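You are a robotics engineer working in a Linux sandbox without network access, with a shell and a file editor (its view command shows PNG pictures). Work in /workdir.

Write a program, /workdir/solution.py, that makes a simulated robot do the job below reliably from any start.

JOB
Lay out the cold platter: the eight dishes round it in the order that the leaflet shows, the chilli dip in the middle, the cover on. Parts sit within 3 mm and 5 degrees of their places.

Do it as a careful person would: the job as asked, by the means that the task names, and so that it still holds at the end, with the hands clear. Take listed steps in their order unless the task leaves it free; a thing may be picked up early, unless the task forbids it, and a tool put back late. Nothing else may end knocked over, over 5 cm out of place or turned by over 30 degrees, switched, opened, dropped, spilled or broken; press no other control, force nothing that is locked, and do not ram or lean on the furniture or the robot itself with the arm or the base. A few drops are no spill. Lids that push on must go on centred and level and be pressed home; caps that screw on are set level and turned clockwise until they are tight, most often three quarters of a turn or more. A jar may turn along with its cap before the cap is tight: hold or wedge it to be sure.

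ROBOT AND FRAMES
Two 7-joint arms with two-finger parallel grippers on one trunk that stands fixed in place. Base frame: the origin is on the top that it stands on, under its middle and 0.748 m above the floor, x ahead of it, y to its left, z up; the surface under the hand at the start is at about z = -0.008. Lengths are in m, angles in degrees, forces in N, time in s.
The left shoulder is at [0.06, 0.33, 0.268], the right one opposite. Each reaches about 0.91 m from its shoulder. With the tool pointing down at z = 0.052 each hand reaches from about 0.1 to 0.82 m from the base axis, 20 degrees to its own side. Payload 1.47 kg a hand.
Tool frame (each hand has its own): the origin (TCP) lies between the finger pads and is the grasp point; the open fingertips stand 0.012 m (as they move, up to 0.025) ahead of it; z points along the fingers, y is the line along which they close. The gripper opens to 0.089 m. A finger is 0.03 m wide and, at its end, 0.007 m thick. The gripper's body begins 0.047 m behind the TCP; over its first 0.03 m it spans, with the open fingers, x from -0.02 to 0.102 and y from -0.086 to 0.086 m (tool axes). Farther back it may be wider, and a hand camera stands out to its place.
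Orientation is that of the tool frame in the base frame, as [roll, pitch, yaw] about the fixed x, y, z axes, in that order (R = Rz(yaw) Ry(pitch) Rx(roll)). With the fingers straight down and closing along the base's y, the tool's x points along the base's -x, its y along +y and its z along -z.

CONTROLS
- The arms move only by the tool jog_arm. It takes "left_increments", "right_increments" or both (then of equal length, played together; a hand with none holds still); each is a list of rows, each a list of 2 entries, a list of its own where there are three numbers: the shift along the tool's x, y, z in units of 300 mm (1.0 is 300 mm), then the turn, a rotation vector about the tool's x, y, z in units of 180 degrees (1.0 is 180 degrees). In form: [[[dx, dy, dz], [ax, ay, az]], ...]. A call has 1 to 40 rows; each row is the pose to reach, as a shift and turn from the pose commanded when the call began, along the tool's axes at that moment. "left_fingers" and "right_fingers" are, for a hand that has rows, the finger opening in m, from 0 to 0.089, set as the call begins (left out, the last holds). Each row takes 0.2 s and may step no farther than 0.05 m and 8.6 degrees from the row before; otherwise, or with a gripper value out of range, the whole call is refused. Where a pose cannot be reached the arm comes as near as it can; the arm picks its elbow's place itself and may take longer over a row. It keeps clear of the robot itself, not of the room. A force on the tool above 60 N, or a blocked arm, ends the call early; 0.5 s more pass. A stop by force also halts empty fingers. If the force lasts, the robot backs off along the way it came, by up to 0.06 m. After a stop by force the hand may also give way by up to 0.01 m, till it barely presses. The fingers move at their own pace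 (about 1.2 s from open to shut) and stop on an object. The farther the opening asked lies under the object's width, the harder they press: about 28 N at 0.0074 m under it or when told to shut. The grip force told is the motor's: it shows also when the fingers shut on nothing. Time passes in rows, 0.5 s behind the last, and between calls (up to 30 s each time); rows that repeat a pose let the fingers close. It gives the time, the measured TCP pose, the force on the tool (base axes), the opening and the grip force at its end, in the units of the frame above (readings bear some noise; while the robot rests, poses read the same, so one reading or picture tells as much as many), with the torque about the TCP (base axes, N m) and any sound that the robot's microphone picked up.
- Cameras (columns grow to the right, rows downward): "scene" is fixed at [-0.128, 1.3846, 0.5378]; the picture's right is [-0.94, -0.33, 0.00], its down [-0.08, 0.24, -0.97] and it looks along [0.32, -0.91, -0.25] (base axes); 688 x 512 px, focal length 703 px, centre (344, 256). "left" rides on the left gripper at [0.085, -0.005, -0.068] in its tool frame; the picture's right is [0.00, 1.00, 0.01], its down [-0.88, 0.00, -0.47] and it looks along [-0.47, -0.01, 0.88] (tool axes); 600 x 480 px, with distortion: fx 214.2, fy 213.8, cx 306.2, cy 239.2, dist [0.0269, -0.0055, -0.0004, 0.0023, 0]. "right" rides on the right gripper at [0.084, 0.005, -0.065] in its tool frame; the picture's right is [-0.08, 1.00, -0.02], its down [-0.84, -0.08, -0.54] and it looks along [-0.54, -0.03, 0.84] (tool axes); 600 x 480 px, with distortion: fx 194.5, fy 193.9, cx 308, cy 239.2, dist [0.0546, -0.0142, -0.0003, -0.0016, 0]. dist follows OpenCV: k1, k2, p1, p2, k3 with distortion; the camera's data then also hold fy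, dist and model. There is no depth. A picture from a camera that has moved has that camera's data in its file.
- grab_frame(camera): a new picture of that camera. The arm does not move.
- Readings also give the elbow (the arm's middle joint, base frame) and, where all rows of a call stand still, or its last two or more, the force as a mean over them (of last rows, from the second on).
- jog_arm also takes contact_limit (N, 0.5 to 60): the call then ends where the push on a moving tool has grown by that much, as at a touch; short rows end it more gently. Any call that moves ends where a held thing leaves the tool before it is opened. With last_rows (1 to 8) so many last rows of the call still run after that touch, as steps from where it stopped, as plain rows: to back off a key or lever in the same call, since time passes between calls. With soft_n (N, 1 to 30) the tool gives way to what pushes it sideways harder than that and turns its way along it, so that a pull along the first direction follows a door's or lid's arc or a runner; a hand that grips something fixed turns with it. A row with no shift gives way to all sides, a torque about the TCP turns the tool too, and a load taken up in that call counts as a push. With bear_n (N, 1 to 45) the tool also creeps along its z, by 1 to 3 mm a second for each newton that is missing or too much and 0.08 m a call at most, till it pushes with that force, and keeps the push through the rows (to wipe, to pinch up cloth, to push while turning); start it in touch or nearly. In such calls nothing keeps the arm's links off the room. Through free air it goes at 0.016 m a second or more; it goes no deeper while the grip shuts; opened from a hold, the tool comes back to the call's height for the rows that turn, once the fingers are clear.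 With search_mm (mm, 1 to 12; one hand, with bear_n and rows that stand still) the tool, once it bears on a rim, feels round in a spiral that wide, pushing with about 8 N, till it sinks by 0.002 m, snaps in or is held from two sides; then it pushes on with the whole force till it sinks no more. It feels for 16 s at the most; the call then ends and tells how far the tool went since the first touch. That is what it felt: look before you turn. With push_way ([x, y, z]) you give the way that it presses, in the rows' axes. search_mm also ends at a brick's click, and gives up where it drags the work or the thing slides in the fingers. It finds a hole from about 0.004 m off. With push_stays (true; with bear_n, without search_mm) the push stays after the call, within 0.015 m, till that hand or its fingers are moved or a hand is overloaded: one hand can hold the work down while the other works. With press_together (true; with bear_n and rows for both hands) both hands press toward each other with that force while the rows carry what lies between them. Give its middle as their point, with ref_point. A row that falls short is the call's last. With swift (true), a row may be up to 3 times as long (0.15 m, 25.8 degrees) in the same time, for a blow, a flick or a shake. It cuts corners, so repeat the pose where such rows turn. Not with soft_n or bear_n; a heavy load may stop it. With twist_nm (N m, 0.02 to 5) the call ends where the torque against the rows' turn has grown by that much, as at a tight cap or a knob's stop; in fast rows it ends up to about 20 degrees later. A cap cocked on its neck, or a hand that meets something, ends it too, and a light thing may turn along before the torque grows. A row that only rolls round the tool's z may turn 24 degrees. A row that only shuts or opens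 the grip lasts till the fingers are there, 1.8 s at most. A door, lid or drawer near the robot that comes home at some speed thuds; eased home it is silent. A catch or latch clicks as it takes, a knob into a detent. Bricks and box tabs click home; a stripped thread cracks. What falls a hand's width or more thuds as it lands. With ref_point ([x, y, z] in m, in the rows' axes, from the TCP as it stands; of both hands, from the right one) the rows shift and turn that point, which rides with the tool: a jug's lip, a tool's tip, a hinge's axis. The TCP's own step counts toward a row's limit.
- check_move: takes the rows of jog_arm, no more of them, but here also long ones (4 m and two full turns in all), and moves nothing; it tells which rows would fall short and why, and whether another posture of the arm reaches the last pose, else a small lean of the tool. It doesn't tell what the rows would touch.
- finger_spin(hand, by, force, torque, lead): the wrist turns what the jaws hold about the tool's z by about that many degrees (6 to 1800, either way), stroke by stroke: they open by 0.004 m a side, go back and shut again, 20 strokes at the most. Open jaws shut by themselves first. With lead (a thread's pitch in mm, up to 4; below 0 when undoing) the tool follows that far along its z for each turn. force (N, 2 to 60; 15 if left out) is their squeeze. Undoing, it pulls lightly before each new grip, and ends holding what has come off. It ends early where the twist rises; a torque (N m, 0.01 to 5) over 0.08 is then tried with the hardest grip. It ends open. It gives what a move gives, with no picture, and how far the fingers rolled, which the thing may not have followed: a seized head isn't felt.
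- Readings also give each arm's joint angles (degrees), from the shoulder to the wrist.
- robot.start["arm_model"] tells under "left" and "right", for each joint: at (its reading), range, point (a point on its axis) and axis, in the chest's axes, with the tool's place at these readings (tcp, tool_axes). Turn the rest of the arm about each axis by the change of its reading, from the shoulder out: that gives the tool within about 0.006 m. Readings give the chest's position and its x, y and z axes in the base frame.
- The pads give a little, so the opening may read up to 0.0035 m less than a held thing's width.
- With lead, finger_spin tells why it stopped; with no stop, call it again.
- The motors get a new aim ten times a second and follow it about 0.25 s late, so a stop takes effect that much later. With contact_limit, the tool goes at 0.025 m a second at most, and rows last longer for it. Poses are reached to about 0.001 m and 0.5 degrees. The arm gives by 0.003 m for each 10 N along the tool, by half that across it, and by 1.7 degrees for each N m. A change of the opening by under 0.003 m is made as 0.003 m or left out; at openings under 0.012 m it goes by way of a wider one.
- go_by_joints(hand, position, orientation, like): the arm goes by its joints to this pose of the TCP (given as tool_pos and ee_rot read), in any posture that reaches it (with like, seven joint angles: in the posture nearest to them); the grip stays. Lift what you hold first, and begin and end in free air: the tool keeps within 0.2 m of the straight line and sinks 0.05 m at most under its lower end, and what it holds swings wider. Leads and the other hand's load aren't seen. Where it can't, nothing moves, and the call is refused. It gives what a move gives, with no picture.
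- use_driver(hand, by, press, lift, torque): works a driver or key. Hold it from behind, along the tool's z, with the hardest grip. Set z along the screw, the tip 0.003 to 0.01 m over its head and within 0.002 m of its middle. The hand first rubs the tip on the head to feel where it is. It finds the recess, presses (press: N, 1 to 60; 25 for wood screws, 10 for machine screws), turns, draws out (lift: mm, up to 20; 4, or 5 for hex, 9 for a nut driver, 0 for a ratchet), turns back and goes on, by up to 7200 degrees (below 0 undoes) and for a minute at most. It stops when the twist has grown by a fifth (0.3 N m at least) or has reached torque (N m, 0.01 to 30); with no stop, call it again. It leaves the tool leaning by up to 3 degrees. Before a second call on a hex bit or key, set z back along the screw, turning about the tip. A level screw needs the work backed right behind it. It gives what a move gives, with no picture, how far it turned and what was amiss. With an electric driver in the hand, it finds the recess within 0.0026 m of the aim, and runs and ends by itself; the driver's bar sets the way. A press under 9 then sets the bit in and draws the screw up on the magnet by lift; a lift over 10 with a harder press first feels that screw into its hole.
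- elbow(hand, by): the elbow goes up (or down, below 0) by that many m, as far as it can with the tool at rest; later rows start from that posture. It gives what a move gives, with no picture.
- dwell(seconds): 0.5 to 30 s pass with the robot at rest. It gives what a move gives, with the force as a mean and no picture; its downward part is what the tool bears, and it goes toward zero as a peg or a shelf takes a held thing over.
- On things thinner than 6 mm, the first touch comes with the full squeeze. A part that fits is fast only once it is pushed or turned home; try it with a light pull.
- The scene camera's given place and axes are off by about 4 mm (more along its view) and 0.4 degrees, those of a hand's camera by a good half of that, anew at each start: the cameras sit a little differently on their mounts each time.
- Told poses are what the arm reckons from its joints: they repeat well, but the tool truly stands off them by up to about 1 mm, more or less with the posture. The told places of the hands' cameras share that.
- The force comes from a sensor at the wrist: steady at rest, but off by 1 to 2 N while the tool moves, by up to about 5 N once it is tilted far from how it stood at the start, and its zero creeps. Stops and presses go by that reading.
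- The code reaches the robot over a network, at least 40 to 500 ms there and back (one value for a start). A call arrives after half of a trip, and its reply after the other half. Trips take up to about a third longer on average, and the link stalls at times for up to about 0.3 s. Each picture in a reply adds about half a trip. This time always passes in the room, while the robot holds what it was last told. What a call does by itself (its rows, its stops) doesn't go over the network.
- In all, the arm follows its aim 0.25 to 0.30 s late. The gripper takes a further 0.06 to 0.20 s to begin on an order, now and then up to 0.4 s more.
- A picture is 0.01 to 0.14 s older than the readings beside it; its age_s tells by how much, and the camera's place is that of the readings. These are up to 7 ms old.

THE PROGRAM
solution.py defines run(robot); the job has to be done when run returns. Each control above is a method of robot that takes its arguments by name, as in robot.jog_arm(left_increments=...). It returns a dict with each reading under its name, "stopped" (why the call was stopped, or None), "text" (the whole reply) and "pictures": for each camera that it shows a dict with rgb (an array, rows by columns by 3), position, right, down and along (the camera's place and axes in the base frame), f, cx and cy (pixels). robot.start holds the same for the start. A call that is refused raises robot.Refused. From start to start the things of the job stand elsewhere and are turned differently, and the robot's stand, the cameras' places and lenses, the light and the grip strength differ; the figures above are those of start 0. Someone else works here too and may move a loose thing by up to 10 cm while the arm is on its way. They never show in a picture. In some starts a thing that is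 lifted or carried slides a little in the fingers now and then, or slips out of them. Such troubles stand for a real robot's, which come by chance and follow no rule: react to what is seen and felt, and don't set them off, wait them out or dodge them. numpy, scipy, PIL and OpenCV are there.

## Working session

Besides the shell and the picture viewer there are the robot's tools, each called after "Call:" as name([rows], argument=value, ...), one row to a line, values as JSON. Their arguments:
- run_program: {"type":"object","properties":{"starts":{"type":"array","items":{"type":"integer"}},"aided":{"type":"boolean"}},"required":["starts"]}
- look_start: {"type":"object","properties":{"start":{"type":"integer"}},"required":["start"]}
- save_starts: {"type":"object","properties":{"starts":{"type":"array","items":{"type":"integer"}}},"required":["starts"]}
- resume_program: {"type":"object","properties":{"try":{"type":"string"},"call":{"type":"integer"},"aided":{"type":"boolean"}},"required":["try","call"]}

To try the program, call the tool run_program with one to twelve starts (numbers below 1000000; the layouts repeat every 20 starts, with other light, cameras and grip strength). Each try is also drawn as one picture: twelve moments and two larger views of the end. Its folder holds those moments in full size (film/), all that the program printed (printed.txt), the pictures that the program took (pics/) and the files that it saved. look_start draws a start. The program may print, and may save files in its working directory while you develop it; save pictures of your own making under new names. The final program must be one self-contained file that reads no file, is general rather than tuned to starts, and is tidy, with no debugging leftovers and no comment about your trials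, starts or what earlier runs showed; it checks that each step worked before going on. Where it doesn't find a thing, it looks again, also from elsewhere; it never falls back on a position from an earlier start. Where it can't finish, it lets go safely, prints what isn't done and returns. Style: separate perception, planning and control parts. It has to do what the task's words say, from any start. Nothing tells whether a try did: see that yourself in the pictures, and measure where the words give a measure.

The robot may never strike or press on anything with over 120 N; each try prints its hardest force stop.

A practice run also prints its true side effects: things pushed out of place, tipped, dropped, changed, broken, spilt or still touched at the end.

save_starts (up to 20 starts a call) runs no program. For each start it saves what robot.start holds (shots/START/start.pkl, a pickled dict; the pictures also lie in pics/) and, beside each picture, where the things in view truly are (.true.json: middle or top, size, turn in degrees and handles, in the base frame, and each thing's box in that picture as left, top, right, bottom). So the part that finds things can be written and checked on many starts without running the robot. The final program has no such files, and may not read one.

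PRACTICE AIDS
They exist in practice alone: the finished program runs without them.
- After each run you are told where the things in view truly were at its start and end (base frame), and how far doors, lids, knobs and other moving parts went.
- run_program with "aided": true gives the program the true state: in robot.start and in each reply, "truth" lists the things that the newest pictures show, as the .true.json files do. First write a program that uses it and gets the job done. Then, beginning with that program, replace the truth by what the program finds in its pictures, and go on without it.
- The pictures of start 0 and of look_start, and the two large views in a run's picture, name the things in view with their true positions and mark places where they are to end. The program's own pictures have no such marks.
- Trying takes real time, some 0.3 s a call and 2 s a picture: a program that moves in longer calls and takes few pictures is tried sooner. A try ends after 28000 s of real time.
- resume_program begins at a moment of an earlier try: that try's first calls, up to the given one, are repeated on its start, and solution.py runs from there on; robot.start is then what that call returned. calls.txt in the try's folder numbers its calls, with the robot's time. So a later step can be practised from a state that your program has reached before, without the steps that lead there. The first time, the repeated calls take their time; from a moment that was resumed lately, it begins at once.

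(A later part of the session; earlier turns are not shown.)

Call:
run_program(starts=[0,2,5,6,9,12,18,4], aided=true)

```text
start 0: the program ran to its end; ended at 352 s after 215 calls; force stops 0; side effects: none; picture: runs/005_start0/film.png
truly, at the start (base frame, m): lacquer platter middle [0.315, -0.247, 0.002], turned -90.0 degrees; roast pork dish middle [0.362, 0.14, 0.011], turned 78.0 degrees; cucumber dish middle [0.274, 0.059, 0.011], turned 33.0 degrees; tofu dish middle [0.463, 0.108, 0.011], turned 166.0 degrees; carrot dish middle [0.291, 0.152, 0.011], turned 140.0 degrees; black fungus dish middle [0.251, -0.033, 0.011], turned -106.0 degrees; pickled radish dish middle [0.433, 0.027, 0.011], turned -174.0 degrees; peanut dish middle [0.34, -0.055, 0.011], turned -146.0 degrees; red cabbage dish middle [0.419, -0.08, 0.011], turned 75.0 degrees; chilli dip pot middle [0.343, 0.062, 0.014], turned -61.0 degrees; platter cover middle [0.243, -0.542, 0.029], turned -153.0 degrees; brown tray middle [0.357, 0.042, -0.002], turned -100.0 degrees; cold platter leaflet middle [0.52, -0.56, 0.124], turned -99.0 degrees
truly, at the end (base frame, m): lacquer platter middle [0.315, -0.247, 0.002], turned -90.0 degrees; roast pork dish middle [0.362, 0.14, 0.011], turned 78.0 degrees; cucumber dish middle [0.368, -0.298, 0.015], turned -135.0 degrees; tofu dish middle [0.315, -0.321, 0.015], turned -180.0 degrees; carrot dish middle [0.263, -0.3, 0.015], turned 136.0 degrees; black fungus dish middle [0.241, -0.247, 0.015], turned 90.0 degrees; pickled radish dish middle [0.262, -0.195, 0.015], turned 45.0 degrees; peanut dish middle [0.315, -0.173, 0.015], turned 0.0 degrees; red cabbage dish middle [0.368, -0.194, 0.015], turned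 -45.0 degrees; chilli dip pot middle [0.315, -0.247, 0.018], turned -63.0 degrees; platter cover middle [0.316, -0.247, 0.037], turned -102.0 degrees; cold platter leaflet middle [0.52, -0.56, 0.124], turned -99.0 degrees
 inhand (array([-1., -0., 22.]), 0) (array([-1.,  0., 22.]), 0) (array([-0., -0., 23.]), 0)
   STOP left [ 0.3 -0.4 11.1] stopped in row 16 (left hand): the force on the tool changed by as much as was asked; the commanded pose now l 215.9
   down (array([-1.,  0., 23.]), 0) 7.8
   placed [-0.2  0. ] 0.0 0 7.8
===== pickled radish dish left 218.2
   grip 0.0595 0.06 28.2
   inhand (array([ 0.,  0., 22.]), 0) (array([-1.,  0., 22.]), 0) (array([ 5., -1., 26.]), 2)
   STOP left [-0.4 -0.  14.7] stopped in row 14 (left hand): the force on the tool changed by as much as was asked; the commanded pose now l 235.3
   down (array([ 6., -1., 26.]), 1) 7.8
   placed [-0.8 -0.2] 0.0 0 7.8
===== peanut dish left 237.8
   grip 0.0595 0.06 27.6
   STOP left [ 25.3 117.9  -0.4] stopped in row 1 (left hand): the held thing left the tool; the commanded pose is now the measured one 245.3
   LOST {'name': 'peanut dish', 'centre': [0.341, -0.057, 0.011], 'size': [0.074, 0.06, 0.03], 'yaw': -147.0, 'tilt': 0, 'foot_top_z': [-0.005, 0.026]}
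===== peanut dish left 253.0
   grip 0.0595 0.06 27.6
   inhand (array([ 1., -1., 21.]), 0) (array([ 0., -1., 21.]), 1) (array([ 1.,  0., 22.]), 0)
   STOP left [ 0.8  0.5 10.3] stopped in row 16 (left hand): the force on the tool changed by as much as was asked; the commanded pose now l 272.6
   down (array([-0.,  1., 22.]), 0) 7.8
   placed [0.  0.2] 0.0 0 7.8
===== red cabbage dish left 275.2
   grip 0.0595 0.06 28.0
   inhand (array([-0., -0., 21.]), 0) (array([-0., -0., 21.]), 0) (array([ 1.,  0., 22.]), 0)
   STOP left [ 0.5  0.1 10.3] stopped in row 16 (left hand): the force on the tool changed by as much as was asked; the commanded pose now l 291.6
   down (array([-0.,  0., 22.]), 0) 7.8
   placed [-0.2  0.8] 0.0 0 7.8
===== chilli dip pot left 294.1
   grip 0.0581 0.059 27.0
   inhand (array([ 1.,  0., 21.]), 0) (array([ 0.,  0., 21.]), 0) (array([-0.,  0., 22.]), 1)
   STOP left [ 0.6  0.3 11.4] stopped in row 16 (left hand): the force on the tool changed by as much as was asked; the commanded pose now l 309.4
   down (array([-0.,  1., 22.]), 0) 7.8
   placed [0. 0.]  0 7.8
===== platter cover right 321.5
   grip 0.0264 0.024 28.0
   inhand (array([-1., -0., 45.]), 0) (array([-1.,  0., 44.]), 0) (array([-1., -0., 49.]), 0)
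   STOP right [ 0.2  0.3 19.1] stopped in row 16 (right hand): the force on the tool changed by as much as was asked; the commanded pose now  336.9
   down (array([-0., -0., 50.]), 0) 7.8
   placed [1. 0.]  0 7.8

start 2: the program ran to its end; ended at 357 s after 183 calls; force stops 0; side effects: none; picture: runs/005_start2/film.png
truly, at the start (base frame, m): lacquer platter middle [0.344, -0.104, 0.007], turned 152.0 degrees; roast pork dish middle [0.441, 0.34, 0.015], turned -108.0 degrees; cucumber dish middle [0.447, 0.122, 0.015], turned -136.0 degrees; tofu dish middle [0.297, 0.226, 0.015], turned 127.0 degrees; carrot dish middle [0.353, 0.344, 0.015], turned -119.0 degrees; black fungus dish middle [0.27, 0.3, 0.015], turned 82.0 degrees; pickled radish dish middle [0.294, 0.121, 0.015], turned 51.0 degrees; peanut dish middle [0.365, 0.114, 0.015], turned -19.0 degrees; red cabbage dish middle [0.443, 0.228, 0.015], turned -25.0 degrees; chilli dip pot middle [0.37, 0.237, 0.018], turned -96.0 degrees; platter cover middle [0.392, -0.476, 0.032], turned -30.0 degrees; brown tray middle [0.361, 0.227, 0.004], turned -90.0 degrees; cold platter leaflet middle [0.654, -0.396, 0.13], turned -89.0 degrees
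truly, at the end (base frame, m): lacquer platter middle [0.344, -0.104, 0.007], turned 152.0 degrees; roast pork dish middle [0.313, -0.164, 0.019], turned 152.0 degrees; cucumber dish middle [0.279, -0.124, 0.019], turned 107.0 degrees; tofu dish middle [0.284, -0.072, 0.019], turned 62.0 degrees; carrot dish middle [0.324, -0.038, 0.019], turned 17.0 degrees; black fungus dish middle [0.375, -0.043, 0.019], turned -28.0 degrees; pickled radish dish middle [0.409, -0.084, 0.019], turned -73.0 degrees; peanut dish middle [0.404, -0.135, 0.019], turned -119.0 degrees; red cabbage dish middle [0.364, -0.17, 0.019], turned -163.0 degrees; chilli dip pot middle [0.345, -0.104, 0.022], turned -141.0 degrees; platter cover middle [0.344, -0.103, 0.039], turned 11.0 degrees
) (array([-0.,  0., 22.]), 0) (array([-0., -1., 23.]), 0)
   STOP left [-0.6 -0.4  9.5] stopped in row 16 (left hand): the force on the tool changed by as much as was asked; the commanded pose now l 181.8
   down (array([-1., -0., 22.]), 1) 8.5
   placed [-0.2  0.2] 0.0 0 8.5
===== black fungus dish right 199.6
   grip 0.0549 0.055 22.5
   inhand (array([-0.,  1., 23.]), 0) (array([-1.,  1., 23.]), 0) (array([-5., -0., 25.]), 0)
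   STOP right [ 1.   0.6 10.6] stopped in row 16 (right hand): the force on the tool changed by as much as was asked; the commanded pose now  217.0
   down (array([-7.,  0., 23.]), 3) 8.5
   placed [-0.8  1.2] 0.0 0 8.5
===== pickled radish dish right 220.3
   grip 0.0549 0.055 22.8
   inhand (array([ 0., -0., 23.]), 0) (array([-0.,  0., 22.]), 1) (array([ 0.,  0., 23.]), 1)
   STOP right [ 0.3 -0.   9.2] stopped in row 16 (right hand): the force on the tool changed by as much as was asked; the commanded pose now  239.9
   down (array([ 0.,  0., 22.]), 0) 8.5
   placed [0.2 0.2] 0.0 0 8.5
===== peanut dish right 243.2
   grip 0.0549 0.055 23.3
   inhand (array([-0.,  0., 23.]), 0) (array([-1.,  0., 23.]), 0) (array([-1.,  1., 23.]), 0)
   STOP right [-0.1 -0.2  9.4] stopped in row 16 (right hand): the force on the tool changed by as much as was asked; the commanded pose now  265.7
   down (array([-0.,  1., 22.]), 0) 8.5
   placed [ 0.2 -0.2] -1.0 0 8.5
===== red cabbage dish right 269.1
   grip 0.0549 0.055 22.9
   inhand (array([-1.,  1., 23.]), 0) (array([-1., -0., 22.]), 0) (array([ 0., -0., 23.]), 0)
   STOP right [0.4 0.3 9.6] stopped in row 16 (right hand): the force on the tool changed by as much as was asked; the commanded pose now  289.4
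   down (array([-0.,  0., 22.]), 0) 8.5
   placed [ 0.2 -0.2] 0.0 0 8.5
===== chilli dip pot right 292.6
   grip 0.0532 0.054 23.0
   inhand (array([-1.,  0., 20.]), 0) (array([-1.,  0., 20.]), 0) (array([-1.,  0., 20.]), 0)
   STOP right [0.2 0.  9. ] stopped in row 16 (right hand): the force on the tool changed by as much as was asked; the commanded pose now  313.1
   down (array([-0.,  1., 20.]), 0) 8.5
   placed [1. 0.]  0 8.5
===== platter cover right 316.5
   grip 0.0244 0.024 23.8
   inhand (array([-0.,  0., 41.]), 0) (array([-1., -0., 42.]), 1) (array([-1.,  0., 41.]), 0)
   STOP right [ 0.6  0.5 14.1] stopped in row 19 (right hand): the force on the tool changed by as much as was asked; the commanded pose now  338.7
   down (array([-1., -0., 42.]), 0) 8.5
   placed [0. 1.]  0 8.5

start 5: the program ran to its end; ended at 374 s after 199 calls; force stops 0; side effects: none; picture: runs/005_start5/film.png
truly, at the start (base frame, m): lacquer platter middle [0.245, -0.08, 0.003], turned 24.0 degrees; cucumber dish middle [0.373, 0.385, 0.011], turned -49.0 degrees; tofu dish middle [0.282, 0.397, 0.011], turned -144.0 degrees; carrot dish middle [0.223, 0.29, 0.011], turned 34.0 degrees; black fungus dish middle [0.216, 0.379, 0.011], turned 36.0 degrees; pickled radish dish middle [0.378, 0.191, 0.011], turned -67.0 degrees; peanut dish middle [0.281, 0.198, 0.011], turned 79.0 degrees; red cabbage dish middle [0.384, 0.283, 0.011], turned 99.0 degrees; chilli dip pot middle [0.286, 0.303, 0.014], turned 166.0 degrees; platter cover middle [0.256, -0.417, 0.028], turned -170.0 degrees; cold platter leaflet middle [0.525, -0.333, 0.126], turned -96.0 degrees; brown tray middle [0.29, 0.285, 0.0], turned -91.0 degrees
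truly, at the end (base frame, m): lacquer platter middle [0.245, -0.08, 0.003], turned 24.0 degrees; roast pork dish middle [0.217, -0.018, 0.015], turned 24.0 degrees; cucumber dish middle [0.27, -0.016, 0.015], turned -21.0 degrees; tofu dish middle [0.282, 0.397, 0.011], turned -144.0 degrees; carrot dish middle [0.225, 0.292, 0.011], turned 34.0 degrees; black fungus dish middle [0.216, 0.379, 0.011], turned 36.0 degrees; pickled radish dish middle [0.22, -0.144, 0.015], turned 159.0 degrees; peanut dish middle [0.183, -0.108, 0.015], turned 114.0 degrees; red cabbage dish middle [0.181, -0.056, 0.015], turned 69.0 degrees; chilli dip pot middle [0.286, 0.303, 0.014], turned 166.0 degrees; platter cover middle [0.245, -0.079, 0.036], turned -77.0 degrees

   placed [-56.8 521.5] -168.0 0 4.2
===== pickled radish dish right 222.3
   grip 0.0551 0.055 27.7
   MOVED half lid [0.033, -0.159, -0.302] -5.0 -> [0.042, -0.053, -0.302] -5.0 0 238.1
   inhand (array([ 0.,  0., 22.]), 0) (array([-0.,  0., 22.]), 1) (array([ 0.,  0., 22.]), 0)
   STOP right [-0.2 -0.4  9.7] stopped in row 16 (right hand): the force on the tool changed by as much as was asked; the commanded pose now  243.7
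   down (array([-0.,  0., 22.]), 0) 8.5
   placed [-0.5 -0.2] 0.0 0 8.5
===== peanut dish right 246.5
   grip 0.0551 0.055 27.2
   MOVED half lid [0.042, -0.053, -0.302] -5.0 -> [0.033, -0.159, -0.302] -5.0 0 259.0
   inhand (array([ 0.,  1., 23.]), 0) (array([-0.,  1., 23.]), 0) (array([-0., -0., 24.]), 0)
   STOP right [-0.6 -0.5 10.7] stopped in row 15 (right hand): the force on the tool changed by as much as was asked; the commanded pose now  264.5
   down (array([-0.,  1., 23.]), 0) 8.5
   placed [ 0.5 -0.2] 0.0 0 8.5
===== red cabbage dish left 277.8
   grip 0.0551 0.055 28.2
   inhand (array([ 1.,  0., 22.]), 0) (array([ 0., -0., 22.]), 0) (array([ 1., -1., 23.]), 0)
   STOP left [ 0.1 -0.6  9.4] stopped in row 16 (left hand): the force on the tool changed by as much as was asked; the commanded pose now l 297.0
   down (array([ 1., -0., 22.]), 0) 8.5
   MOVED half lid [0.033, -0.159, -0.302] -5.0 -> [0.042, -0.053, -0.302] -5.0 0 299.8
   placed [-0.2 -0.5] 0.0 0 8.5
===== chilli dip pot right 313.8
   STOP right [0.4 0.9 9.7] stopped in row 9 (right hand): the force on the tool changed by as much as was asked; the commanded pose now l 318.3
===== chilli dip pot right 319.5
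   STOP right [0.3 0.8 9.6] stopped in row 10 (right hand): the force on the tool changed by as much as was asked; the commanded pose now  323.6
===== chilli dip pot right 324.8
   STOP right [0.6 0.2 9.5] stopped in row 10 (right hand): the force on the tool changed by as much as was asked; the commanded pose now  328.9
===== chilli dip pot right 330.1
   STOP right [-0.7  1.   9.5] stopped in row 10 (right hand): the force on the tool changed by as much as was asked; the commanded pose now  334.2
===== platter cover right 335.4
   grip 0.0244 0.024 27.8
   inhand (array([-1., -0., 42.]), 0) (array([-2.,  0., 41.]), 0) (array([-2.,  0., 47.]), 0)
   STOP right [-0.4 -0.2 18.3] stopped in row 17 (right hand): the force on the tool changed by as much as was asked; the commanded pose now  355.3
   down (array([-1.,  0., 46.]), 0) 8.5
   placed [0. 1.]  0 8.5

start 6: the program ran to its end; ended at 338 s after 196 calls; force stops 0; side effects: none; picture: runs/005_start6/film.png
truly, at the start (base frame, m): lacquer platter middle [0.379, -0.168, 0.01], turned 1.0 degrees; roast pork dish middle [0.385, 0.253, 0.019], turned -4.0 degrees; cucumber dish middle [0.204, 0.289, 0.019], turned 118.0 degrees; tofu dish middle [0.293, 0.306, 0.019], turned -165.0 degrees; carrot dish middle [0.228, 0.206, 0.019], turned 17.0 degrees; black fungus dish middle [0.242, 0.118, 0.019], turned -91.0 degrees; pickled radish dish middle [0.383, 0.333, 0.019], turned 22.0 degrees; peanut dish middle [0.406, 0.146, 0.019], turned -124.0 degrees; red cabbage dish middle [0.328, 0.126, 0.019], turned -45.0 degrees; chilli dip pot middle [0.311, 0.222, 0.022], turned 179.0 degrees; platter cover middle [0.421, -0.511, 0.038], turned -45.0 degrees; brown tray middle [0.311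, 0.222, 0.005], turned -79.0 degrees; cold platter leaflet middle [0.631, -0.171, 0.132], turned -78.0 degrees
truly, at the end (base frame, m): lacquer platter middle [0.379, -0.168, 0.01], turned 1.0 degrees; roast pork dish middle [0.385, 0.253, 0.019], turned -4.0 degrees; cucumber dish middle [0.206, 0.283, 0.019], turned 119.0 degrees; tofu dish middle [0.456, -0.166, 0.023], turned -89.0 degrees; carrot dish middle [0.228, 0.206, 0.019], turned 17.0 degrees; black fungus dish middle [0.381, -0.245, 0.023], turned -179.0 degrees; pickled radish dish middle [0.326, -0.224, 0.023], turned 137.0 degrees; peanut dish middle [0.302, -0.17, 0.023], turned 90.0 degrees; red cabbage dish middle [0.324, -0.114, 0.023], turned 46.0 degrees; chilli dip pot middle [0.38, -0.168, 0.027], turned 158.0 degrees; platter cover middle [0.38, -0.168, 0.047], turned 27.0 degrees
 9 (right hand): the force on the tool changed by as much as was asked; the commanded pose now l 173.2
===== carrot dish right 174.3
   STOP right [-0.3  1.3 10.8] stopped in row 9 (right hand): the force on the tool changed by as much as was asked; the commanded pose now l 178.1
===== black fungus dish right 179.3
   grip 0.0624 0.062 28.1
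   inhand (array([ 0., -0., 20.]), 0) (array([-0.,  0., 20.]), 0) (array([-1.,  0., 20.]), 0)
   STOP right [ 0.3 -0.3 10.7] stopped in row 16 (right hand): the force on the tool changed by as much as was asked; the commanded pose now  197.0
   down (array([-0., -0., 21.]), 0) 8.4
   placed [0.7 0. ] 0.0 0 8.4
===== pickled radish dish left 208.2
   grip 0.0624 0.062 27.5
   inhand (array([-0., -0., 20.]), 0) (array([ 0., -1., 21.]), 0) (array([ 0.,  0., 20.]), 0)
   STOP left [ 0.4 -0.3 10.6] stopped in row 16 (left hand): the force on the tool changed by as much as was asked; the commanded pose now l 228.5
   down (array([ 0.,  0., 21.]), 0) 8.4
   placed [ 0.5 -0.6] 0.0 0 8.4
===== peanut dish left 231.2
   grip 0.0624 0.062 27.2
   inhand (array([ 2., -0., 20.]), 0) (array([ 1., -0., 20.]), 0) (array([ 1., -0., 20.]), 0)
   STOP left [ 0.1 -0.1 10.3] stopped in row 16 (left hand): the force on the tool changed by as much as was asked; the commanded pose now l 249.8
   down (array([ 2., -0., 21.]), 0) 8.4
   placed [ 0.  -0.7] -1.0 0 8.4
===== red cabbage dish left 252.5
   grip 0.0624 0.062 28.1
   inhand (array([-0.,  0., 21.]), 0) (array([ 0., -0., 20.]), 0) (array([-1.,  0., 21.]), 0)
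   STOP left [ 0.1  0.1 11.3] stopped in row 16 (left hand): the force on the tool changed by as much as was asked; the commanded pose now l 268.9
   down (array([ 0.,  0., 21.]), 0) 8.4
   placed [0.4 0.5] 0.0 0 8.4
===== chilli dip pot left 272.3
   grip 0.0604 0.061 25.9
   inhand (array([-0., -0., 22.]), 0) (array([-0., -0., 22.]), 1) (array([-1.,  1., 22.]), 0)
   STOP left [ 0.5 -0.4 11.3] stopped in row 16 (left hand): the force on the tool changed by as much as was asked; the commanded pose now l 291.1
   down (array([-1., -0., 22.]), 0) 7.5
   placed [1. 0.]  0 8.4
===== platter cover right 303.5
   grip 0.0276 0.024 27.9
   inhand (array([ 1., -0., 46.]), 0) (array([-0.,  0., 46.]), 0) (array([-0., -0., 46.]), 0)
   STOP right [-0.2  0.3 14.4] stopped in row 18 (right hand): the force on the tool changed by as much as was asked; the commanded pose now  320.4
   down (array([-0.,  0., 45.]), 0) 8.4
   placed [1. 0.]  0 8.4

start 9: the program ran to its end; ended at 338 s after 189 calls; force stops 0; side effects: none; picture: runs/005_start9/film.png
truly, at the start (base frame, m): lacquer platter middle [0.331, -0.172, 0.003], turned 18.0 degrees; roast pork dish middle [0.275, 0.068, 0.011], turned -92.0 degrees; cucumber dish middle [0.353, 0.23, 0.011], turned -167.0 degrees; tofu dish middle [0.357, 0.04, 0.011], turned 49.0 degrees; carrot dish middle [0.425, 0.061, 0.011], turned -114.0 degrees; black fungus dish middle [0.274, 0.162, 0.011], turned -118.0 degrees; pickled radish dish middle [0.277, 0.248, 0.011], turned 163.0 degrees; peanut dish middle [0.439, 0.149, 0.011], turned -57.0 degrees; red cabbage dish middle [0.44, 0.25, 0.011], turned 112.0 degrees; chilli dip pot middle [0.352, 0.142, 0.015], turned 167.0 degrees; platter cover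 middle [0.232, -0.448, 0.03], turned 77.0 degrees; brown tray middle [0.358, 0.15, -0.001], turned -91.0 degrees; cold platter leaflet middle [0.564, -0.424, 0.125], turned -97.0 degrees
truly, at the end (base frame, m): lacquer platter middle [0.331, -0.172, 0.003], turned 18.0 degrees; roast pork dish middle [0.308, -0.101, 0.016], turned 17.0 degrees; cucumber dish middle [0.365, -0.105, 0.016], turned -27.0 degrees; tofu dish middle [0.403, -0.149, 0.016], turned -73.0 degrees; carrot dish middle [0.398, -0.206, 0.016], turned -117.0 degrees; black fungus dish middle [0.354, -0.242, 0.016], turned -162.0 degrees; pickled radish dish middle [0.297, -0.238, 0.016], turned 153.0 degrees; peanut dish middle [0.26, -0.194, 0.016], turned 108.0 degrees; red cabbage dish middle [0.264, -0.138, 0.016], turned 63.0 degrees; chilli dip pot middle [0.331, -0.172, 0.019], turned 127.0 degrees; platter cover middle [0.332, -0.172, 0.039], turned 129.0 degrees
]), 0) (array([ 0., -0., 22.]), 0) (array([ 0., -0., 22.]), 0)
   STOP left [ 0.5  0.  10.8] stopped in row 15 (left hand): the force on the tool changed by as much as was asked; the commanded pose now l 163.2
   down (array([ 0., -0., 22.]), 0) 8.7
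   placed [ 0.6 -0.2] 0.0 0 8.7
===== black fungus dish left 166.5
   grip 0.0605 0.06 28.2
   inhand (array([ 1.,  1., 23.]), 0) (array([ 1., -0., 22.]), 0) (array([ 1., -0., 22.]), 0)
   STOP left [ 0.4  0.2 11.1] stopped in row 15 (left hand): the force on the tool changed by as much as was asked; the commanded pose now l 184.0
   down (array([ 1.,  0., 22.]), 0) 8.7
   placed [-0.   0.8] 0.0 0 8.7
===== pickled radish dish right 201.1
   grip 0.0605 0.06 28.1
   inhand (array([ 0., -0., 23.]), 0) (array([ 0.,  0., 22.]), 0) (array([ 0.,  0., 23.]), 0)
   STOP right [ 0.4  0.3 11.1] stopped in row 15 (right hand): the force on the tool changed by as much as was asked; the commanded pose now  218.6
   down (array([-0.,  0., 22.]), 0) 8.7
   placed [-0.2  0.4] 0.0 0 8.7
===== peanut dish right 221.2
   grip 0.0605 0.06 28.1
   inhand (array([ 0.,  1., 22.]), 0) (array([ 0., -0., 21.]), 0) (array([ 1.,  0., 21.]), 0)
   STOP right [ 0.4 -0.1 10.1] stopped in row 15 (right hand): the force on the tool changed by as much as was asked; the commanded pose now  242.6
   down (array([-0., -0., 21.]), 0) 8.7
   placed [0.8 1. ] 0.0 0 8.7
===== red cabbage dish left 255.6
   grip 0.0605 0.06 27.6
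   inhand (array([-1.,  1., 23.]), 0) (array([-1.,  0., 22.]), 1) (array([-1., -0., 22.]), 0)
   STOP left [-0.2  0.9 11. ] stopped in row 15 (left hand): the force on the tool changed by as much as was asked; the commanded pose now l 272.2
   down (array([ 0.,  0., 22.]), 0) 8.7
   placed [-0.6  0.2] 0.0 0 8.7
===== chilli dip pot left 274.9
   grip 0.0588 0.059 28.2
   inhand (array([-0., -0., 23.]), 0) (array([-0.,  0., 23.]), 0) (array([-0.,  0., 23.]), 0)
   STOP left [ 0.2 -0.3 11. ] stopped in row 15 (left hand): the force on the tool changed by as much as was asked; the commanded pose now l 292.6
   down (array([-0.,  0., 23.]), 0) 8.7
   placed [0. 0.]  0 8.7
===== platter cover right 304.9
   grip 0.0268 0.024 28.1
   inhand (array([ 0., -0., 45.]), 0) (array([-1., -0., 45.]), 0) (array([-0.,  1., 45.]), 0)
   STOP right [ 0.7 -0.7 13.8] stopped in row 19 (right hand): the force on the tool changed by as much as was asked; the commanded pose now  320.6
   down (array([-1., -0., 44.]), 0) 8.7
   placed [1. 0.]  0 8.7

start 12: the program ran to its end; ended at 332 s after 193 calls; force stops 0; side effects: none; picture: runs/005_start12/film.png
truly, at the start (base frame, m): lacquer platter middle [0.305, -0.284, 0.005], turned -71.0 degrees; roast pork dish middle [0.455, 0.125, 0.013], turned -118.0 degrees; cucumber dish middle [0.266, -0.065, 0.013], turned -130.0 degrees; tofu dish middle [0.376, 0.112, 0.013], turned -60.0 degrees; carrot dish middle [0.275, 0.056, 0.013], turned -34.0 degrees; black fungus dish middle [0.442, -0.003, 0.013], turned 169.0 degrees; pickled radish dish middle [0.444, -0.082, 0.013], turned -134.0 degrees; peanut dish middle [0.351, -0.055, 0.013], turned -30.0 degrees; red cabbage dish middle [0.303, 0.135,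 0.013], turned 14.0 degrees; chilli dip pot middle [0.373, 0.024, 0.017], turned 55.0 degrees; platter cover middle [0.209, -0.622, 0.032], turned -147.0 degrees; brown tray middle [0.364, 0.025, 0.001], turned -97.0 degrees; cold platter leaflet middle [0.552, -0.521, 0.127], turned -98.0 degrees
truly, at the end (base frame, m): lacquer platter middle [0.273, -0.378, 0.005], turned -71.0 degrees; roast pork dish middle [0.343, -0.354, 0.018], turned -71.0 degrees; cucumber dish middle [0.339, -0.411, 0.018], turned -116.0 degrees; tofu dish middle [0.297, -0.448, 0.018], turned -161.0 degrees; carrot dish middle [0.241, -0.444, 0.018], turned 154.0 degrees; black fungus dish middle [0.203, -0.403, 0.018], turned 109.0 degrees; pickled radish dish middle [0.206, -0.345, 0.018], turned 64.0 degrees; peanut dish middle [0.249, -0.308, 0.018], turned 19.0 degrees; red cabbage dish middle [0.306, -0.312, 0.018], turned -26.0 degrees; chilli dip pot middle [0.412, -0.173, 0.022], turned -175.0 degrees; platter cover middle [0.273, -0.378, 0.04], turned -106.0 degrees; cold platter leaflet middle [0.552, -0.521, 0.127], turned -98.0 degrees
9.3
   inhand (array([-3.,  0., 27.]), 0) (array([-2., -0., 28.]), 2) (array([-2.,  0., 30.]), 2)
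   down (array([-1., -0., 30.]), 2) 37.2
   placed [10.8 24. ] 3.0 4 13.7
===== pickled radish dish left 207.1
   grip 0.0595 0.06 20.3
   inhand (array([-0.,  0., 23.]), 0) (array([-1., -0., 22.]), 0) (array([-1., -1., 22.]), 0)
   STOP left [-0.  -0.8 48.8] stopped in row 3 (left hand): the force on the tool changed by as much as was asked; the commanded pose now li 223.8
   down (array([-1.,  0., 22.]), 0) 46.0
   MOVED black fungus dish [0.214, -0.376, 0.026] 112.0 -> [0.207, -0.395, 0.024] 104.0 10 226.2
   placed [14.4  5.6] 27.0 41 4.9
===== peanut dish left 226.2
   grip 0.0601 0.06 20.0
   MOVED pickled radish dish [0.221, -0.34, 0.036] 91.0 -> [0.219, -0.342, 0.035] 84.0 43 236.9
   inhand (array([-1., -1., 23.]), 0) (array([-1., -0., 23.]), 0) (array([-0., -0., 23.]), 1)
   STOP left [ 0.8 -0.1 11.3] stopped in row 15 (left hand): the force on the tool changed by as much as was asked; the commanded pose now l 241.6
   MOVED black fungus dish [0.207, -0.395, 0.024] 104.0 -> [0.203, -0.403, 0.018] 109.0 0 241.6
   MOVED pickled radish dish [0.219, -0.342, 0.035] 84.0 -> [0.206, -0.345, 0.018] 64.0 0 241.6
   down (array([-1., -1., 23.]), 0) 7.8
   placed [0.  0.2] 0.0 0 8.8
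===== red cabbage dish right 257.7
   grip 0.0595 0.06 19.3
   inhand (array([ 0.,  0., 22.]), 0) (array([ 0., -0., 22.]), 0) (array([ 0.,  0., 22.]), 0)
   STOP right [ 0.3  0.  10.3] stopped in row 15 (right hand): the force on the tool changed by as much as was asked; the commanded pose now  274.7
   down (array([ 1.,  1., 22.]), 0) 8.8
   placed [ 0.6 -0.4] 0.0 0 8.8
===== chilli dip pot right 278.2
   grip 0.0576 0.059 18.8
   STOP right [ 43.5 173.8  -0.9] stopped in row 7 (right hand): the held thing left the tool; the commanded pose is now the measured one 288.2
   LOST {'name': 'chilli dip pot', 'centre': [0.387, -0.171, 0.022], 'size': [0.059, 0.059, 0.037], 'yaw': -18.0, 'tilt': 86, 'foot_top_z': [-0.016, 0.06]}
   MOVED chilli dip pot [0.387, -0.171, 0.022] -18.0 -> [0.412, -0.173, 0.022] -175.0 86 292.4
tilted
===== platter cover right 297.6
   grip 0.0264 0.024 20.0
   inhand (array([ 1.,  1., 44.]), 0) (array([ 1.,  1., 44.]), 0) (array([ 1., -0., 45.]), 1)
   STOP right [ 0.1  0.2 15.2] stopped in row 18 (right hand): the force on the tool changed by as much as was asked; the commanded pose now  317.4
   down (array([ 1., -0., 45.]), 0) 8.8
   placed [0. 0.]  0 8.8

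start 18: the program ran to its end; ended at 378 s after 183 calls; force stops 0; side effects: none; picture: runs/005_start18/film.png
truly, at the start (base frame, m): lacquer platter middle [0.372, -0.18, 0.007], turned 157.0 degrees; roast pork dish middle [0.26, 0.04, 0.015], turned -115.0 degrees; cucumber dish middle [0.192, 0.209, 0.015], turned 38.0 degrees; tofu dish middle [0.112, 0.175, 0.015], turned -57.0 degrees; carrot dish middle [0.281, 0.153, 0.015], turned 34.0 degrees; black fungus dish middle [0.254, 0.238, 0.015], turned -123.0 degrees; pickled radish dish middle [0.135, 0.106, 0.015], turned 158.0 degrees; peanut dish middle [0.18, 0.014, 0.015], turned -18.0 degrees; red cabbage dish middle [0.344, 0.071, 0.015], turned 100.0 degrees; chilli dip pot middle [0.208, 0.121, 0.018], turned -62.0 degrees; platter cover middle [0.549, -0.511, 0.032], turned 111.0 degrees; brown tray middle [0.218, 0.129, 0.004], turned -64.0 degrees; cold platter leaflet middle [0.736, -0.189, 0.13], turned -58.0 degrees
truly, at the end (base frame, m): lacquer platter middle [0.372, -0.18, 0.007], turned 157.0 degrees; roast pork dish middle [0.346, -0.243, 0.019], turned 157.0 degrees; cucumber dish middle [0.309, -0.206, 0.019], turned 112.0 degrees; tofu dish middle [0.309, -0.153, 0.019], turned 67.0 degrees; carrot dish middle [0.346, -0.116, 0.019], turned 22.0 degrees; black fungus dish middle [0.399, -0.118, 0.019], turned -23.0 degrees; pickled radish dish middle [0.435, -0.155, 0.019], turned -68.0 degrees; peanut dish middle [0.434, -0.206, 0.019], turned -113.0 degrees; red cabbage dish middle [0.397, -0.243, 0.019], turned -158.0 degrees; chilli dip pot middle [0.371, -0.18, 0.022], turned -112.0 degrees; platter cover middle [0.372, -0.18, 0.039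], turned 153.0 degrees
([ 1., -0., 23.]), 0) (array([ 1., -1., 23.]), 0)
   STOP right [ 0.7  0.7 10.6] stopped in row 16 (right hand): the force on the tool changed by as much as was asked; the commanded pose now  202.3
   down (array([ 1., -0., 24.]), 0) 8.5
   placed [0.4 0.2] 0.0 0 8.5
===== black fungus dish right 205.9
   grip 0.0549 0.055 27.7
   inhand (array([-1., -1., 23.]), 0) (array([ 0., -0., 23.]), 1) (array([-1.,  1., 23.]), 0)
   STOP right [ 0.1 -0.1 10.2] stopped in row 15 (right hand): the force on the tool changed by as much as was asked; the commanded pose now  227.9
   down (array([-1.,  1., 23.]), 0) 8.5
   placed [ 0.5 -0.3] 0.0 0 8.5
===== pickled radish dish right 231.8
   grip 0.0549 0.055 27.6
   inhand (array([ 1.,  0., 23.]), 0) (array([ 0.,  0., 23.]), 1) (array([-1.,  0., 24.]), 4)
   STOP right [ 0.4 -0.9 13.7] stopped in row 15 (right hand): the force on the tool changed by as much as was asked; the commanded pose now  256.8
   down (array([-1.,  0., 25.]), 4) 8.5
   placed [ 0.2 -0.4] 0.0 0 8.5
===== peanut dish right 260.4
   grip 0.0549 0.055 27.6
   inhand (array([ 0.,  0., 23.]), 0) (array([-0., -0., 23.]), 1) (array([ 0., -1., 22.]), 1)
   STOP right [-0.3  0.1  9.8] stopped in row 16 (right hand): the force on the tool changed by as much as was asked; the commanded pose now  284.1
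   down (array([ 0., -1., 23.]), 0) 8.5
   placed [-0.3  0.5] 0.0 0 8.5
===== red cabbage dish right 287.6
   grip 0.0549 0.055 27.8
   inhand (array([ 0.,  1., 22.]), 0) (array([ 1.,  0., 23.]), 0) (array([ 1., -0., 22.]), 0)
   STOP right [ 0.1 -0.2  8.9] stopped in row 16 (right hand): the force on the tool changed by as much as was asked; the commanded pose now  309.6
   down (array([ 1., -0., 22.]), 0) 8.5
   placed [-0.4 -0.2] 0.0 0 8.5
===== chilli dip pot right 313.2
   grip 0.0527 0.054 27.0
   inhand (array([-1., -0., 21.]), 0) (array([-1., -0., 21.]), 0) (array([-0., -0., 21.]), 1)
   STOP right [-0.5 -0.2  9.6] stopped in row 16 (right hand): the force on the tool changed by as much as was asked; the commanded pose now  333.0
   down (array([-1., -1., 20.]), 0) 8.5
   placed [-1.  0.]  0 8.5
===== platter cover right 336.6
   grip 0.0245 0.024 28.3
   inhand (array([-1., -0., 41.]), 0) (array([-0., -0., 42.]), 0) (array([-0., -0., 41.]), 0)
   STOP right [ 0.6 -0.2 13.6] stopped in row 19 (right hand): the force on the tool changed by as much as was asked; the commanded pose now  358.7
   down (array([-1., -1., 42.]), 0) 8.5
   placed [0. 0.]  0 8.5

start 4: the program ran to its end; ended at 435 s after 231 calls; force stops 0; side effects: none; picture: runs/005_start4/film.png
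truly, at the start (base frame, m): lacquer platter middle [0.371, -0.09, 0.009], turned -99.0 degrees; roast pork dish middle [0.476, 0.144, 0.017], turned 113.0 degrees; cucumber dish middle [0.348, 0.359, 0.017], turned 67.0 degrees; tofu dish middle [0.504, 0.33, 0.017], turned -152.0 degrees; carrot dish middle [0.321, 0.266, 0.017], turned 68.0 degrees; black fungus dish middle [0.312, 0.166, 0.017], turned 74.0 degrees; pickled radish dish middle [0.393, 0.145, 0.017], turned -78.0 degrees; peanut dish middle [0.426, 0.344, 0.017], turned -65.0 degrees; red cabbage dish middle [0.494, 0.239, 0.017], turned -21.0 degrees; chilli dip pot middle [0.417, 0.235, 0.021], turned 155.0 degrees; platter cover middle [0.27, -0.428, 0.036], turned -127.0 degrees; brown tray middle [0.411, 0.249, 0.004], turned -100.0 degrees; cold platter leaflet middle [0.581, -0.357, 0.131], turned -103.0 degrees
truly, at the end (base frame, m): lacquer platter middle [0.371, -0.09, 0.009], turned -99.0 degrees; roast pork dish middle [0.445, -0.101, 0.022], turned -99.0 degrees; cucumber dish middle [0.348, 0.358, 0.017], turned 67.0 degrees; tofu dish middle [0.359, -0.164, 0.022], turned 171.0 degrees; carrot dish middle [0.31, -0.134, 0.022], turned 126.0 degrees; black fungus dish middle [0.298, -0.079, 0.022], turned 81.0 degrees; pickled radish dish middle [0.327, -0.03, 0.022], turned 36.0 degrees; peanut dish middle [0.382, -0.016, 0.022], turned -9.0 degrees; red cabbage dish middle [0.432, -0.046, 0.022], turned -54.0 degrees; chilli dip pot middle [0.37, -0.09, 0.025], turned 116.0 degrees; platter cover middle [0.371, -0.09, 0.044], turned -66.0 degrees
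  STOP left [ 0.5 -0.3  0.4] stopped in row 4 (left hand): the held thing left the tool; the commanded pose is now the measured one 266.3
   LOST {'name': 'pickled radish dish', 'centre': [0.392, 0.146, 0.017], 'size': [0.074, 0.06, 0.031], 'yaw': -79.0, 'tilt': 0, 'foot_top_z': [0.002, 0.033]}
===== pickled radish dish left 276.6
   grip 0.0604 0.06 27.3
   STOP left [ 64.5 175.3  -0.4] stopped in row 1 (left hand): the held thing left the tool; the commanded pose is now the measured one 289.3
   LOST {'name': 'pickled radish dish', 'centre': [0.392, 0.144, 0.017], 'size': [0.074, 0.06, 0.031], 'yaw': -78.0, 'tilt': 0, 'foot_top_z': [0.002, 0.033]}
===== pickled radish dish left 299.5
   grip 0.0604 0.06 27.5
   inhand (array([-0.,  1., 22.]), 0) (array([-0.,  1., 22.]), 0) (array([-1., -0., 23.]), 1)
   STOP left [-0.3 -0.2 10.9] stopped in row 16 (left hand): the force on the tool changed by as much as was asked; the commanded pose now l 320.1
   down (array([-1., -0., 22.]), 0) 8.7
   placed [-0.2 -0.2] 0.0 0 8.7
===== peanut dish left 323.2
   grip 0.0604 0.06 27.9
   inhand (array([-0.,  1., 22.]), 0) (array([ 0.,  1., 22.]), 1) (array([-1.,  1., 22.]), 1)
   STOP left [-0.  -0.2 15.9] stopped in row 14 (left hand): the force on the tool changed by as much as was asked; the commanded pose now l 342.0
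   down (array([-1.,  0., 25.]), 4) 7.8
   placed [-0.6  0.4] 0.0 0 8.7
===== red cabbage dish left 345.1
   grip 0.0604 0.06 27.9
   inhand (array([ 0.,  0., 22.]), 0) (array([-1.,  1., 23.]), 3) (array([-0.,  1., 24.]), 2)
   STOP left [ 0.5 -0.9 13.6] stopped in row 15 (left hand): the force on the tool changed by as much as was asked; the commanded pose now l 362.9
   down (array([-0.,  1., 24.]), 2) 7.8
   placed [0.8 0.2] 0.0 0 8.7
===== chilli dip pot left 366.3
   grip 0.058 0.059 27.6
   inhand (array([-1.,  1., 22.]), 0) (array([-1.,  0., 22.]), 0) (array([-1.,  1., 22.]), 0)
   STOP left [-0.6  0.4 11.1] stopped in row 16 (left hand): the force on the tool changed by as much as was asked; the commanded pose now l 384.5
   down (array([-1.,  1., 22.]), 0) 8.7
   placed [-1.  0.]  0 8.7
===== platter cover right 397.1
   grip 0.0264 0.024 28.1
   inhand (array([-0., -0., 45.]), 0) (array([ 0.,  0., 45.]), 1) (array([-1., -1., 45.]), 1)
   STOP right [ 0.   0.7 14.5] stopped in row 18 (right hand): the force on the tool changed by as much as was asked; the commanded pose now  415.9
   down (array([-1., -0., 45.]), 0) 8.7
   placed [0. 0.]  0 8.7
```

```bash
cd /workdir; cat > /tmp/a.py <<'E'
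import re,glob
for d in sorted(glob.glob('runs/005_*')):
    print(d)
    cur='';prev=''
    for l in open(d+'/printed.txt'):
        l=l.strip()
        if l.startswith('====='): cur=l[6:]
        elif l.startswith('touch'): print('  ',l[:22])
        elif l.startswith('LOST'): t=eval(l[5:]); print('   LOST',cur,t['centre'],t['tilt'],'|',prev[5:50])
        elif l.startswith('MOVED') and 'half' not in l: print('  ',cur,'|',l)
        elif l.startswith('STOP') and prev.startswith('====='): print('   blocked',cur,l[5:28])
        elif l.startswith('inhand'):
            v=[float(x) for x in re.findall(r'-?\d+\.?',l)]
            if abs(v[8]-v[0])>2 or abs(v[10]-v[2])>2 or v[11]>2: print('   slid',cur,v[:4],v[8:])
        prev=l
E
python3 /tmp/a.py
```

```text
runs/005_start0
   touch right 0.01497926
   touch left 0.013511875
   blocked roast pork dish left 79.8 left [ 0.7 -0.8  2.4] s
   blocked roast pork dish left 86.1 left [ 0.1 -0.3  2.4] s
   blocked roast pork dish left 91.5 left [ 0.8 -0.1  2.4] s
   blocked roast pork dish left 96.4 left [0.  0.3 2.4] stop
   slid tofu dish right 131.0 [-0.0, 1.0, 21.0, 0.0] [4.0, 0.0, 24.0, 1.0]
   LOST black fungus dish left 176.6 [0.252, -0.031, 0.011] 0 | left [-0.3  0.3  0.4] stopped in row 4 (left 
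   slid pickled radish dish left 218.2 [0.0, 0.0, 22.0, 0.0] [5.0, -1.0, 26.0, 2.0]
   LOST peanut dish left 237.8 [0.341, -0.057, 0.011] 0 | left [ 25.3 117.9  -0.4] stopped in row 1 (le
   slid platter cover right 321.5 [-1.0, -0.0, 45.0, 0.0] [-1.0, -0.0, 49.0, 0.0]
runs/005_start12
    | MOVED lacquer platter [0.305, -0.284, 0.005] -71.0 -> [0.273, -0.378, 0.005] -71.0 0 31.0
   touch right 0.02028212
   touch left 0.055890822
   blocked black fungus dish left 186.9 left [-1.2 -0.8  3.1] s
   black fungus dish left 192.6 | MOVED pickled radish dish [0.445, -0.082, 0.013] -134.0 -> [0.446, -0.079, 0.019] -135.0 14 198.1
   black fungus dish left 192.6 | MOVED pickled radish dish [0.446, -0.079, 0.019] -135.0 -> [0.445, -0.079, 0.013] -134.0 0 199.3
   slid black fungus dish left 192.6 [-3.0, 0.0, 27.0, 0.0] [-2.0, 0.0, 30.0, 2.0]
   pickled radish dish left 207.1 | MOVED black fungus dish [0.214, -0.376, 0.026] 112.0 -> [0.207, -0.395, 0.024] 104.0 10 226.2
   peanut dish left 226.2 | MOVED pickled radish dish [0.221, -0.34, 0.036] 91.0 -> [0.219, -0.342, 0.035] 84.0 43 236.9
   peanut dish left 226.2 | MOVED black fungus dish [0.207, -0.395, 0.024] 104.0 -> [0.203, -0.403, 0.018] 109.0 0 241.6
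   peanut dish left 226.2 | MOVED pickled radish dish [0.219, -0.342, 0.035] 84.0 -> [0.206, -0.345, 0.018] 64.0 0 241.6
   LOST chilli dip pot right 278.2 [0.387, -0.171, 0.022] 86 | right [ 43.5 173.8  -0.9] stopped in row 7 (r
   chilli dip pot right 278.2 | MOVED chilli dip pot [0.387, -0.171, 0.022] -18.0 -> [0.412, -0.173, 0.022] -175.0 86 292.4
runs/005_start18
   touch right 0.01560203
   touch left 0.015708670
   carrot dish right 181.9 | MOVED red cabbage dish [0.344, 0.071, 0.015] 100.0 -> [0.29, 0.066, 0.015] 100.0 0 185.9
   slid pickled radish dish right 231.8 [1.0, 0.0, 23.0, 0.0] [-1.0, 0.0, 24.0, 4.0]
runs/005_start2
   touch right 0.01570867
   touch left 0.015495400
   slid roast pork dish left 88.4 [-1.0, -0.0, 23.0, 0.0] [8.0, -0.0, 27.0, 6.0]
   slid black fungus dish right 199.6 [-0.0, 1.0, 23.0, 0.0] [-5.0, -0.0, 25.0, 0.0]
runs/005_start4
   touch right 0.01572297
   touch left 0.015722979
   blocked cucumber dish left 114.2 left [0.5 0.  3.7] stop
   blocked cucumber dish left 124.7 left [-0.2  0.4  2.9] s
   blocked cucumber dish left 130.8 left [1.1 0.4 3.3] stop
   LOST cucumber dish left 136.9 [0.348, 0.358, 0.017] 0 | left [-0.2  0.2 -0.8] stopped in row 4 (left 
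   LOST carrot dish left 181.8 [0.321, 0.266, 0.017] 0 | left [ 0.   0.1 -0. ] stopped in row 4 (left 
   blocked black fungus dish left 227.4 left [ 1.3 -0.1  2.9] s
   LOST pickled radish dish left 254.9 [0.392, 0.146, 0.017] 0 | left [ 0.5 -0.3  0.4] stopped in row 4 (left 
   LOST pickled radish dish left 276.6 [0.392, 0.144, 0.017] 0 | left [ 64.5 175.3  -0.4] stopped in row 1 (le
runs/005_start5
   touch right 0.01564800
   touch left 0.015859276
   slid tofu dish left 138.8 [2.0, 1.0, 51.0, 0.0] [-421.0, -159.0, 72.0, 0.0]
   slid carrot dish right 175.3 [-0.0, 0.0, 162.0, 0.0] [339.0, -220.0, 74.0, 0.0]
   carrot dish right 175.3 | MOVED cold platter leaflet [0.525, -0.333, 0.126] -96.0 -> [0.531, -0.332, 0.126] -95.0 0 191.7
   carrot dish right 175.3 | MOVED cold platter leaflet [0.531, -0.332, 0.126] -95.0 -> [0.534, -0.332, 0.126] -94.0 0 194.8
   slid black fungus dish right 194.8 [-15.0, 34.0, 70.0, 0.0] [159.0, -499.0, 71.0, 0.0]
   blocked chilli dip pot right 313.8 right [0.4 0.9 9.7] sto
   blocked chilli dip pot right 319.5 right [0.3 0.8 9.6] sto
   blocked chilli dip pot right 324.8 right [0.6 0.2 9.5] sto
   blocked chilli dip pot right 330.1 right [-0.7  1.   9.5] 
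   slid platter cover right 335.4 [-1.0, -0.0, 42.0, 0.0] [-2.0, 0.0, 47.0, 0.0]
runs/005_start6
   touch right 0.01522239
   touch left 0.015128640
   blocked roast pork dish left 78.0 left [0.1 0.8 4.2] stop
   blocked roast pork dish left 84.9 left [ 0.2 -0.2  4.1] s
   blocked roast pork dish left 90.0 left [1.1 0.4 4.2] stop
   blocked roast pork dish left 95.0 left [1.  0.9 3.9] stop
   slid cucumber dish right 110.5 [106.0, -60.0, 167.0, 0.0] [-444.0, -128.0, 67.0, 0.0]
   cucumber dish right 110.5 | MOVED cold platter leaflet [0.631, -0.171, 0.132] -78.0 -> [0.64, -0.172, 0.132] -75.0 0 131.0
   blocked carrot dish right 156.6 right [ 0.   1.4 10.5] 
   blocked carrot dish right 164.4 right [ 0.1  0.8 10.7] 
   blocked carrot dish right 169.4 right [ 1.1  0.7 11. ] 
   blocked carrot dish right 174.3 right [-0.3  1.3 10.8] 
runs/005_start9
   touch right 0.01584003
   touch left 0.016034005
```

```bash
cd /workdir; cat > /tmp/a.py <<'E'
import pickle,sys
d,t0,t1,h=sys.argv[1],float(sys.argv[2]),float(sys.argv[3]),sys.argv[4]
for tag,r in pickle.load(open(f'runs/{d}/log.pkl','rb')):
    if t0<=r['clock']<=t1 and tag in('move','grip','open'):
        ex=[l for l in r['text'].split('\n') if not l.startswith(('left_','right_','chest','clock')) and 'joints allow' not in l]
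        print(tag,r['clock'],r[h+'_tool_pos'],r[h+'_ee_rot'],[round(x) for x in r[h+'_joint angles']],[e[:230] for e in ex])
E
python3 /tmp/a.py 005_start5 138 150 left; python3 /tmp/a.py 005_start5 170 205 right;  python3 /tmp/a.py 005_start6 108 133 right; python3 /tmp/a.py 005_start0 82 88 left
```

```text
move 138.8 [0.2696, -0.0167, 0.1042] [179.8, 0.2, -20.6] [-29, 49, 94, 136, -57, 64, 79] []
move 143.4 [0.2832, 0.3973, 0.0802] [179.8, 0.1, -144.3] [-128, 102, 106, 166, -78, 106, -105] []
move 145.6 [0.2839, 0.3967, 0.0616] [179.8, 0.2, -144.2] [-130, 98, 101, 168, -81, 100, -107] ["left hand out of reach, approached as far as the arm can: row 5 (row 5: the arm would meet the robot's body; short by 0.005 m and 0.0 degrees)"]
grip 147.1 [0.284, 0.3967, 0.0616] [179.8, 0.2, -144.2] [-130, 98, 101, 168, -81, 100, -107] []
move 148.3 [0.2818, 0.3965, 0.0819] [179.9, 0.1, -144.1] [-129, 98, 106, 167, -76, 102, -106] []
move 175.3 [0.2225, 0.2897, 0.2] [180.0, 0.1, 75.4] [-85, -39, 150, 71, 19, 75, -10] []
move 177.1 [0.2229, 0.2901, 0.1732] [-179.9, 0.0, 106.3] [-85, -40, 151, 74, 19, 71, -41] ['right hand out of reach, approached as far as the arm can: row 5 (row 5: the arm would meet the other arm; short by 0.008 m and 10.0 degrees)']
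move 178.4 [0.2228, 0.2902, 0.1733] [-179.9, 0.0, 106.3] [-85, -40, 151, 74, 19, 71, -41] ['right hand out of reach, approached as far as the arm can: row 1 (row 1: the arm would meet the other arm; short by 0.005 m and 4.0 degrees)']
grip 179.9 [0.2228, 0.2902, 0.1733] [-179.9, 0.0, 106.8] [-86, -40, 151, 74, 19, 71, -42] []
move 180.9 [0.2228, 0.2902, 0.1733] [-179.9, 0.0, 106.8] [-86, -40, 151, 74, 19, 71, -42] ['right hand out of reach, approached as far as the arm can: row 1 (row 1: the arm would meet the other arm; short by 0.007 m and 8.0 degrees)']
move 183.9 [0.3064, -0.1057, 0.0815] [-179.8, -0.4, 68.9] [-90, 16, 129, 155, -20, 36, -12] []
move 187.3 [0.3911, -0.5005, 0.0791] [179.8, 0.0, 68.9] [-122, 34, 93, 145, -48, 48, -61] []
move 191.7 [0.3925, -0.5, 0.0277] [179.8, 0.1, 68.9] [-108, 33, 76, 145, -55, 40, -57] []
open 193.6 [0.3921, -0.5, 0.0278] [179.9, 0.1, 68.9] [-108, 33, 76, 145, -55, 40, -57] []
move 194.8 [0.3939, -0.4994, 0.1046] [179.6, 0.1, 68.9] [-127, 34, 100, 144, -44, 52, -63] []
move 200.5 [0.2202, 0.3414, 0.0809] [179.7, -0.4, -150.1] [-86, -60, 146, 58, 31, 71, -146] ["right hand out of reach, approached as far as the arm can: row 23 (row 23: the arm would meet the robot's body; short by 0.038 m and 6.0 degrees)"]
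move 201.8 [0.2205, 0.3412, 0.0811] [179.6, -0.3, -150.2] [-86, -59, 146, 58, 31, 70, -146] ["right hand out of reach, approached as far as the arm can: row 1 (row 1: the arm would meet the robot's body; short by 0.004 m and 0.0 degrees)"]
grip 203.1 [0.2205, 0.3413, 0.081] [179.6, -0.3, -150.2] [-86, -59, 146, 58, 31, 70, -146] []
move 204.1 [0.2205, 0.3413, 0.081] [179.6, -0.3, -150.2] [-86, -59, 146, 58, 31, 70, -146] ["right hand out of reach, approached as far as the arm can: row 1 (row 1: the arm would meet the robot's body; short by 0.013 m and 2.0 degrees)"]
move 110.5 [0.205, 0.1554, 0.2106] [179.9, 0.0, 56.7] [26, 12, 51, 110, -11, 63, 24] ['right hand out of reach, approached as far as the arm can: row 21 (row 21: the arm would meet the other arm; short by 0.016 m and 2.0 degrees)']
move 112.0 [0.2048, 0.1552, 0.2105] [179.9, 0.0, 56.7] [25, 12, 51, 110, -11, 63, 24] ['right hand out of reach, approached as far as the arm can: row 1 (row 1: the arm would meet the other arm; short by 0.023 m and 8.0 degrees)']
move 114.7 [0.2054, 0.1613, 0.2026] [-179.9, 0.1, 59.5] [87, 10, -14, 110, 3, 61, 12] ['right hand out of reach, approached as far as the arm can: row 3 (row 3: the arm would meet the other arm; short by 0.005 m and 1.0 degrees)']
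move 116.2 [0.2149, 0.1687, 0.1874] [-179.9, 0.2, 65.1] [86, 13, -14, 108, 4, 60, 5] []
grip 117.5 [0.2148, 0.1684, 0.1866] [-179.9, 0.3, 65.1] [86, 13, -14, 109, 4, 59, 5] []
move 119.3 [0.2103, 0.2194, 0.1449] [179.9, -0.1, 87.7] [82, 24, -9, 100, 4, 56, -16] ['right hand out of reach, approached as far as the arm can: row 5 (row 5: the arm would meet the other arm; short by 0.004 m and 2.0 degrees)']
move 123.3 [0.432, -0.1131, 0.087] [-179.9, -0.1, -44.4] [71, 7, -40, 136, 8, 38, 69] []
move 126.9 [0.6629, -0.5131, 0.0817] [179.9, 0.3, -43.5] [9, 46, -36, 83, 30, 61, 10] []
move 131.0 [0.66, -0.5146, 0.034] [-179.9, -0.2, -44.1] [9, 50, -36, 85, 33, 55, 8] []
open 132.6 [0.6601, -0.5145, 0.0342] [-179.9, -0.2, -44.0] [9, 50, -36, 85, 33, 55, 8] []
move 82.2 [0.3625, 0.1386, 0.0771] [-179.7, 0.0, 77.9] [-100, 8, 131, 151, -10, 35, 117] []
move 85.0 [0.3627, 0.1392, 0.0348] [179.8, 0.2, 77.9] [-96, -4, 129, 152, 7, 25, 105] ["stopped in row 9 (left hand): the force on the tool changed by as much as was asked; the commanded pose now lies on the row's line, as far along as the tool got"]
move 86.1 [0.3609, 0.1405, 0.0927] [179.8, 0.2, 78.3] [-97, 13, 128, 151, -17, 38, 123] []
move 86.9 [0.363, 0.1412, 0.077] [-179.8, -0.4, 77.9] [-94, 9, 125, 151, -13, 35, 119] []
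```

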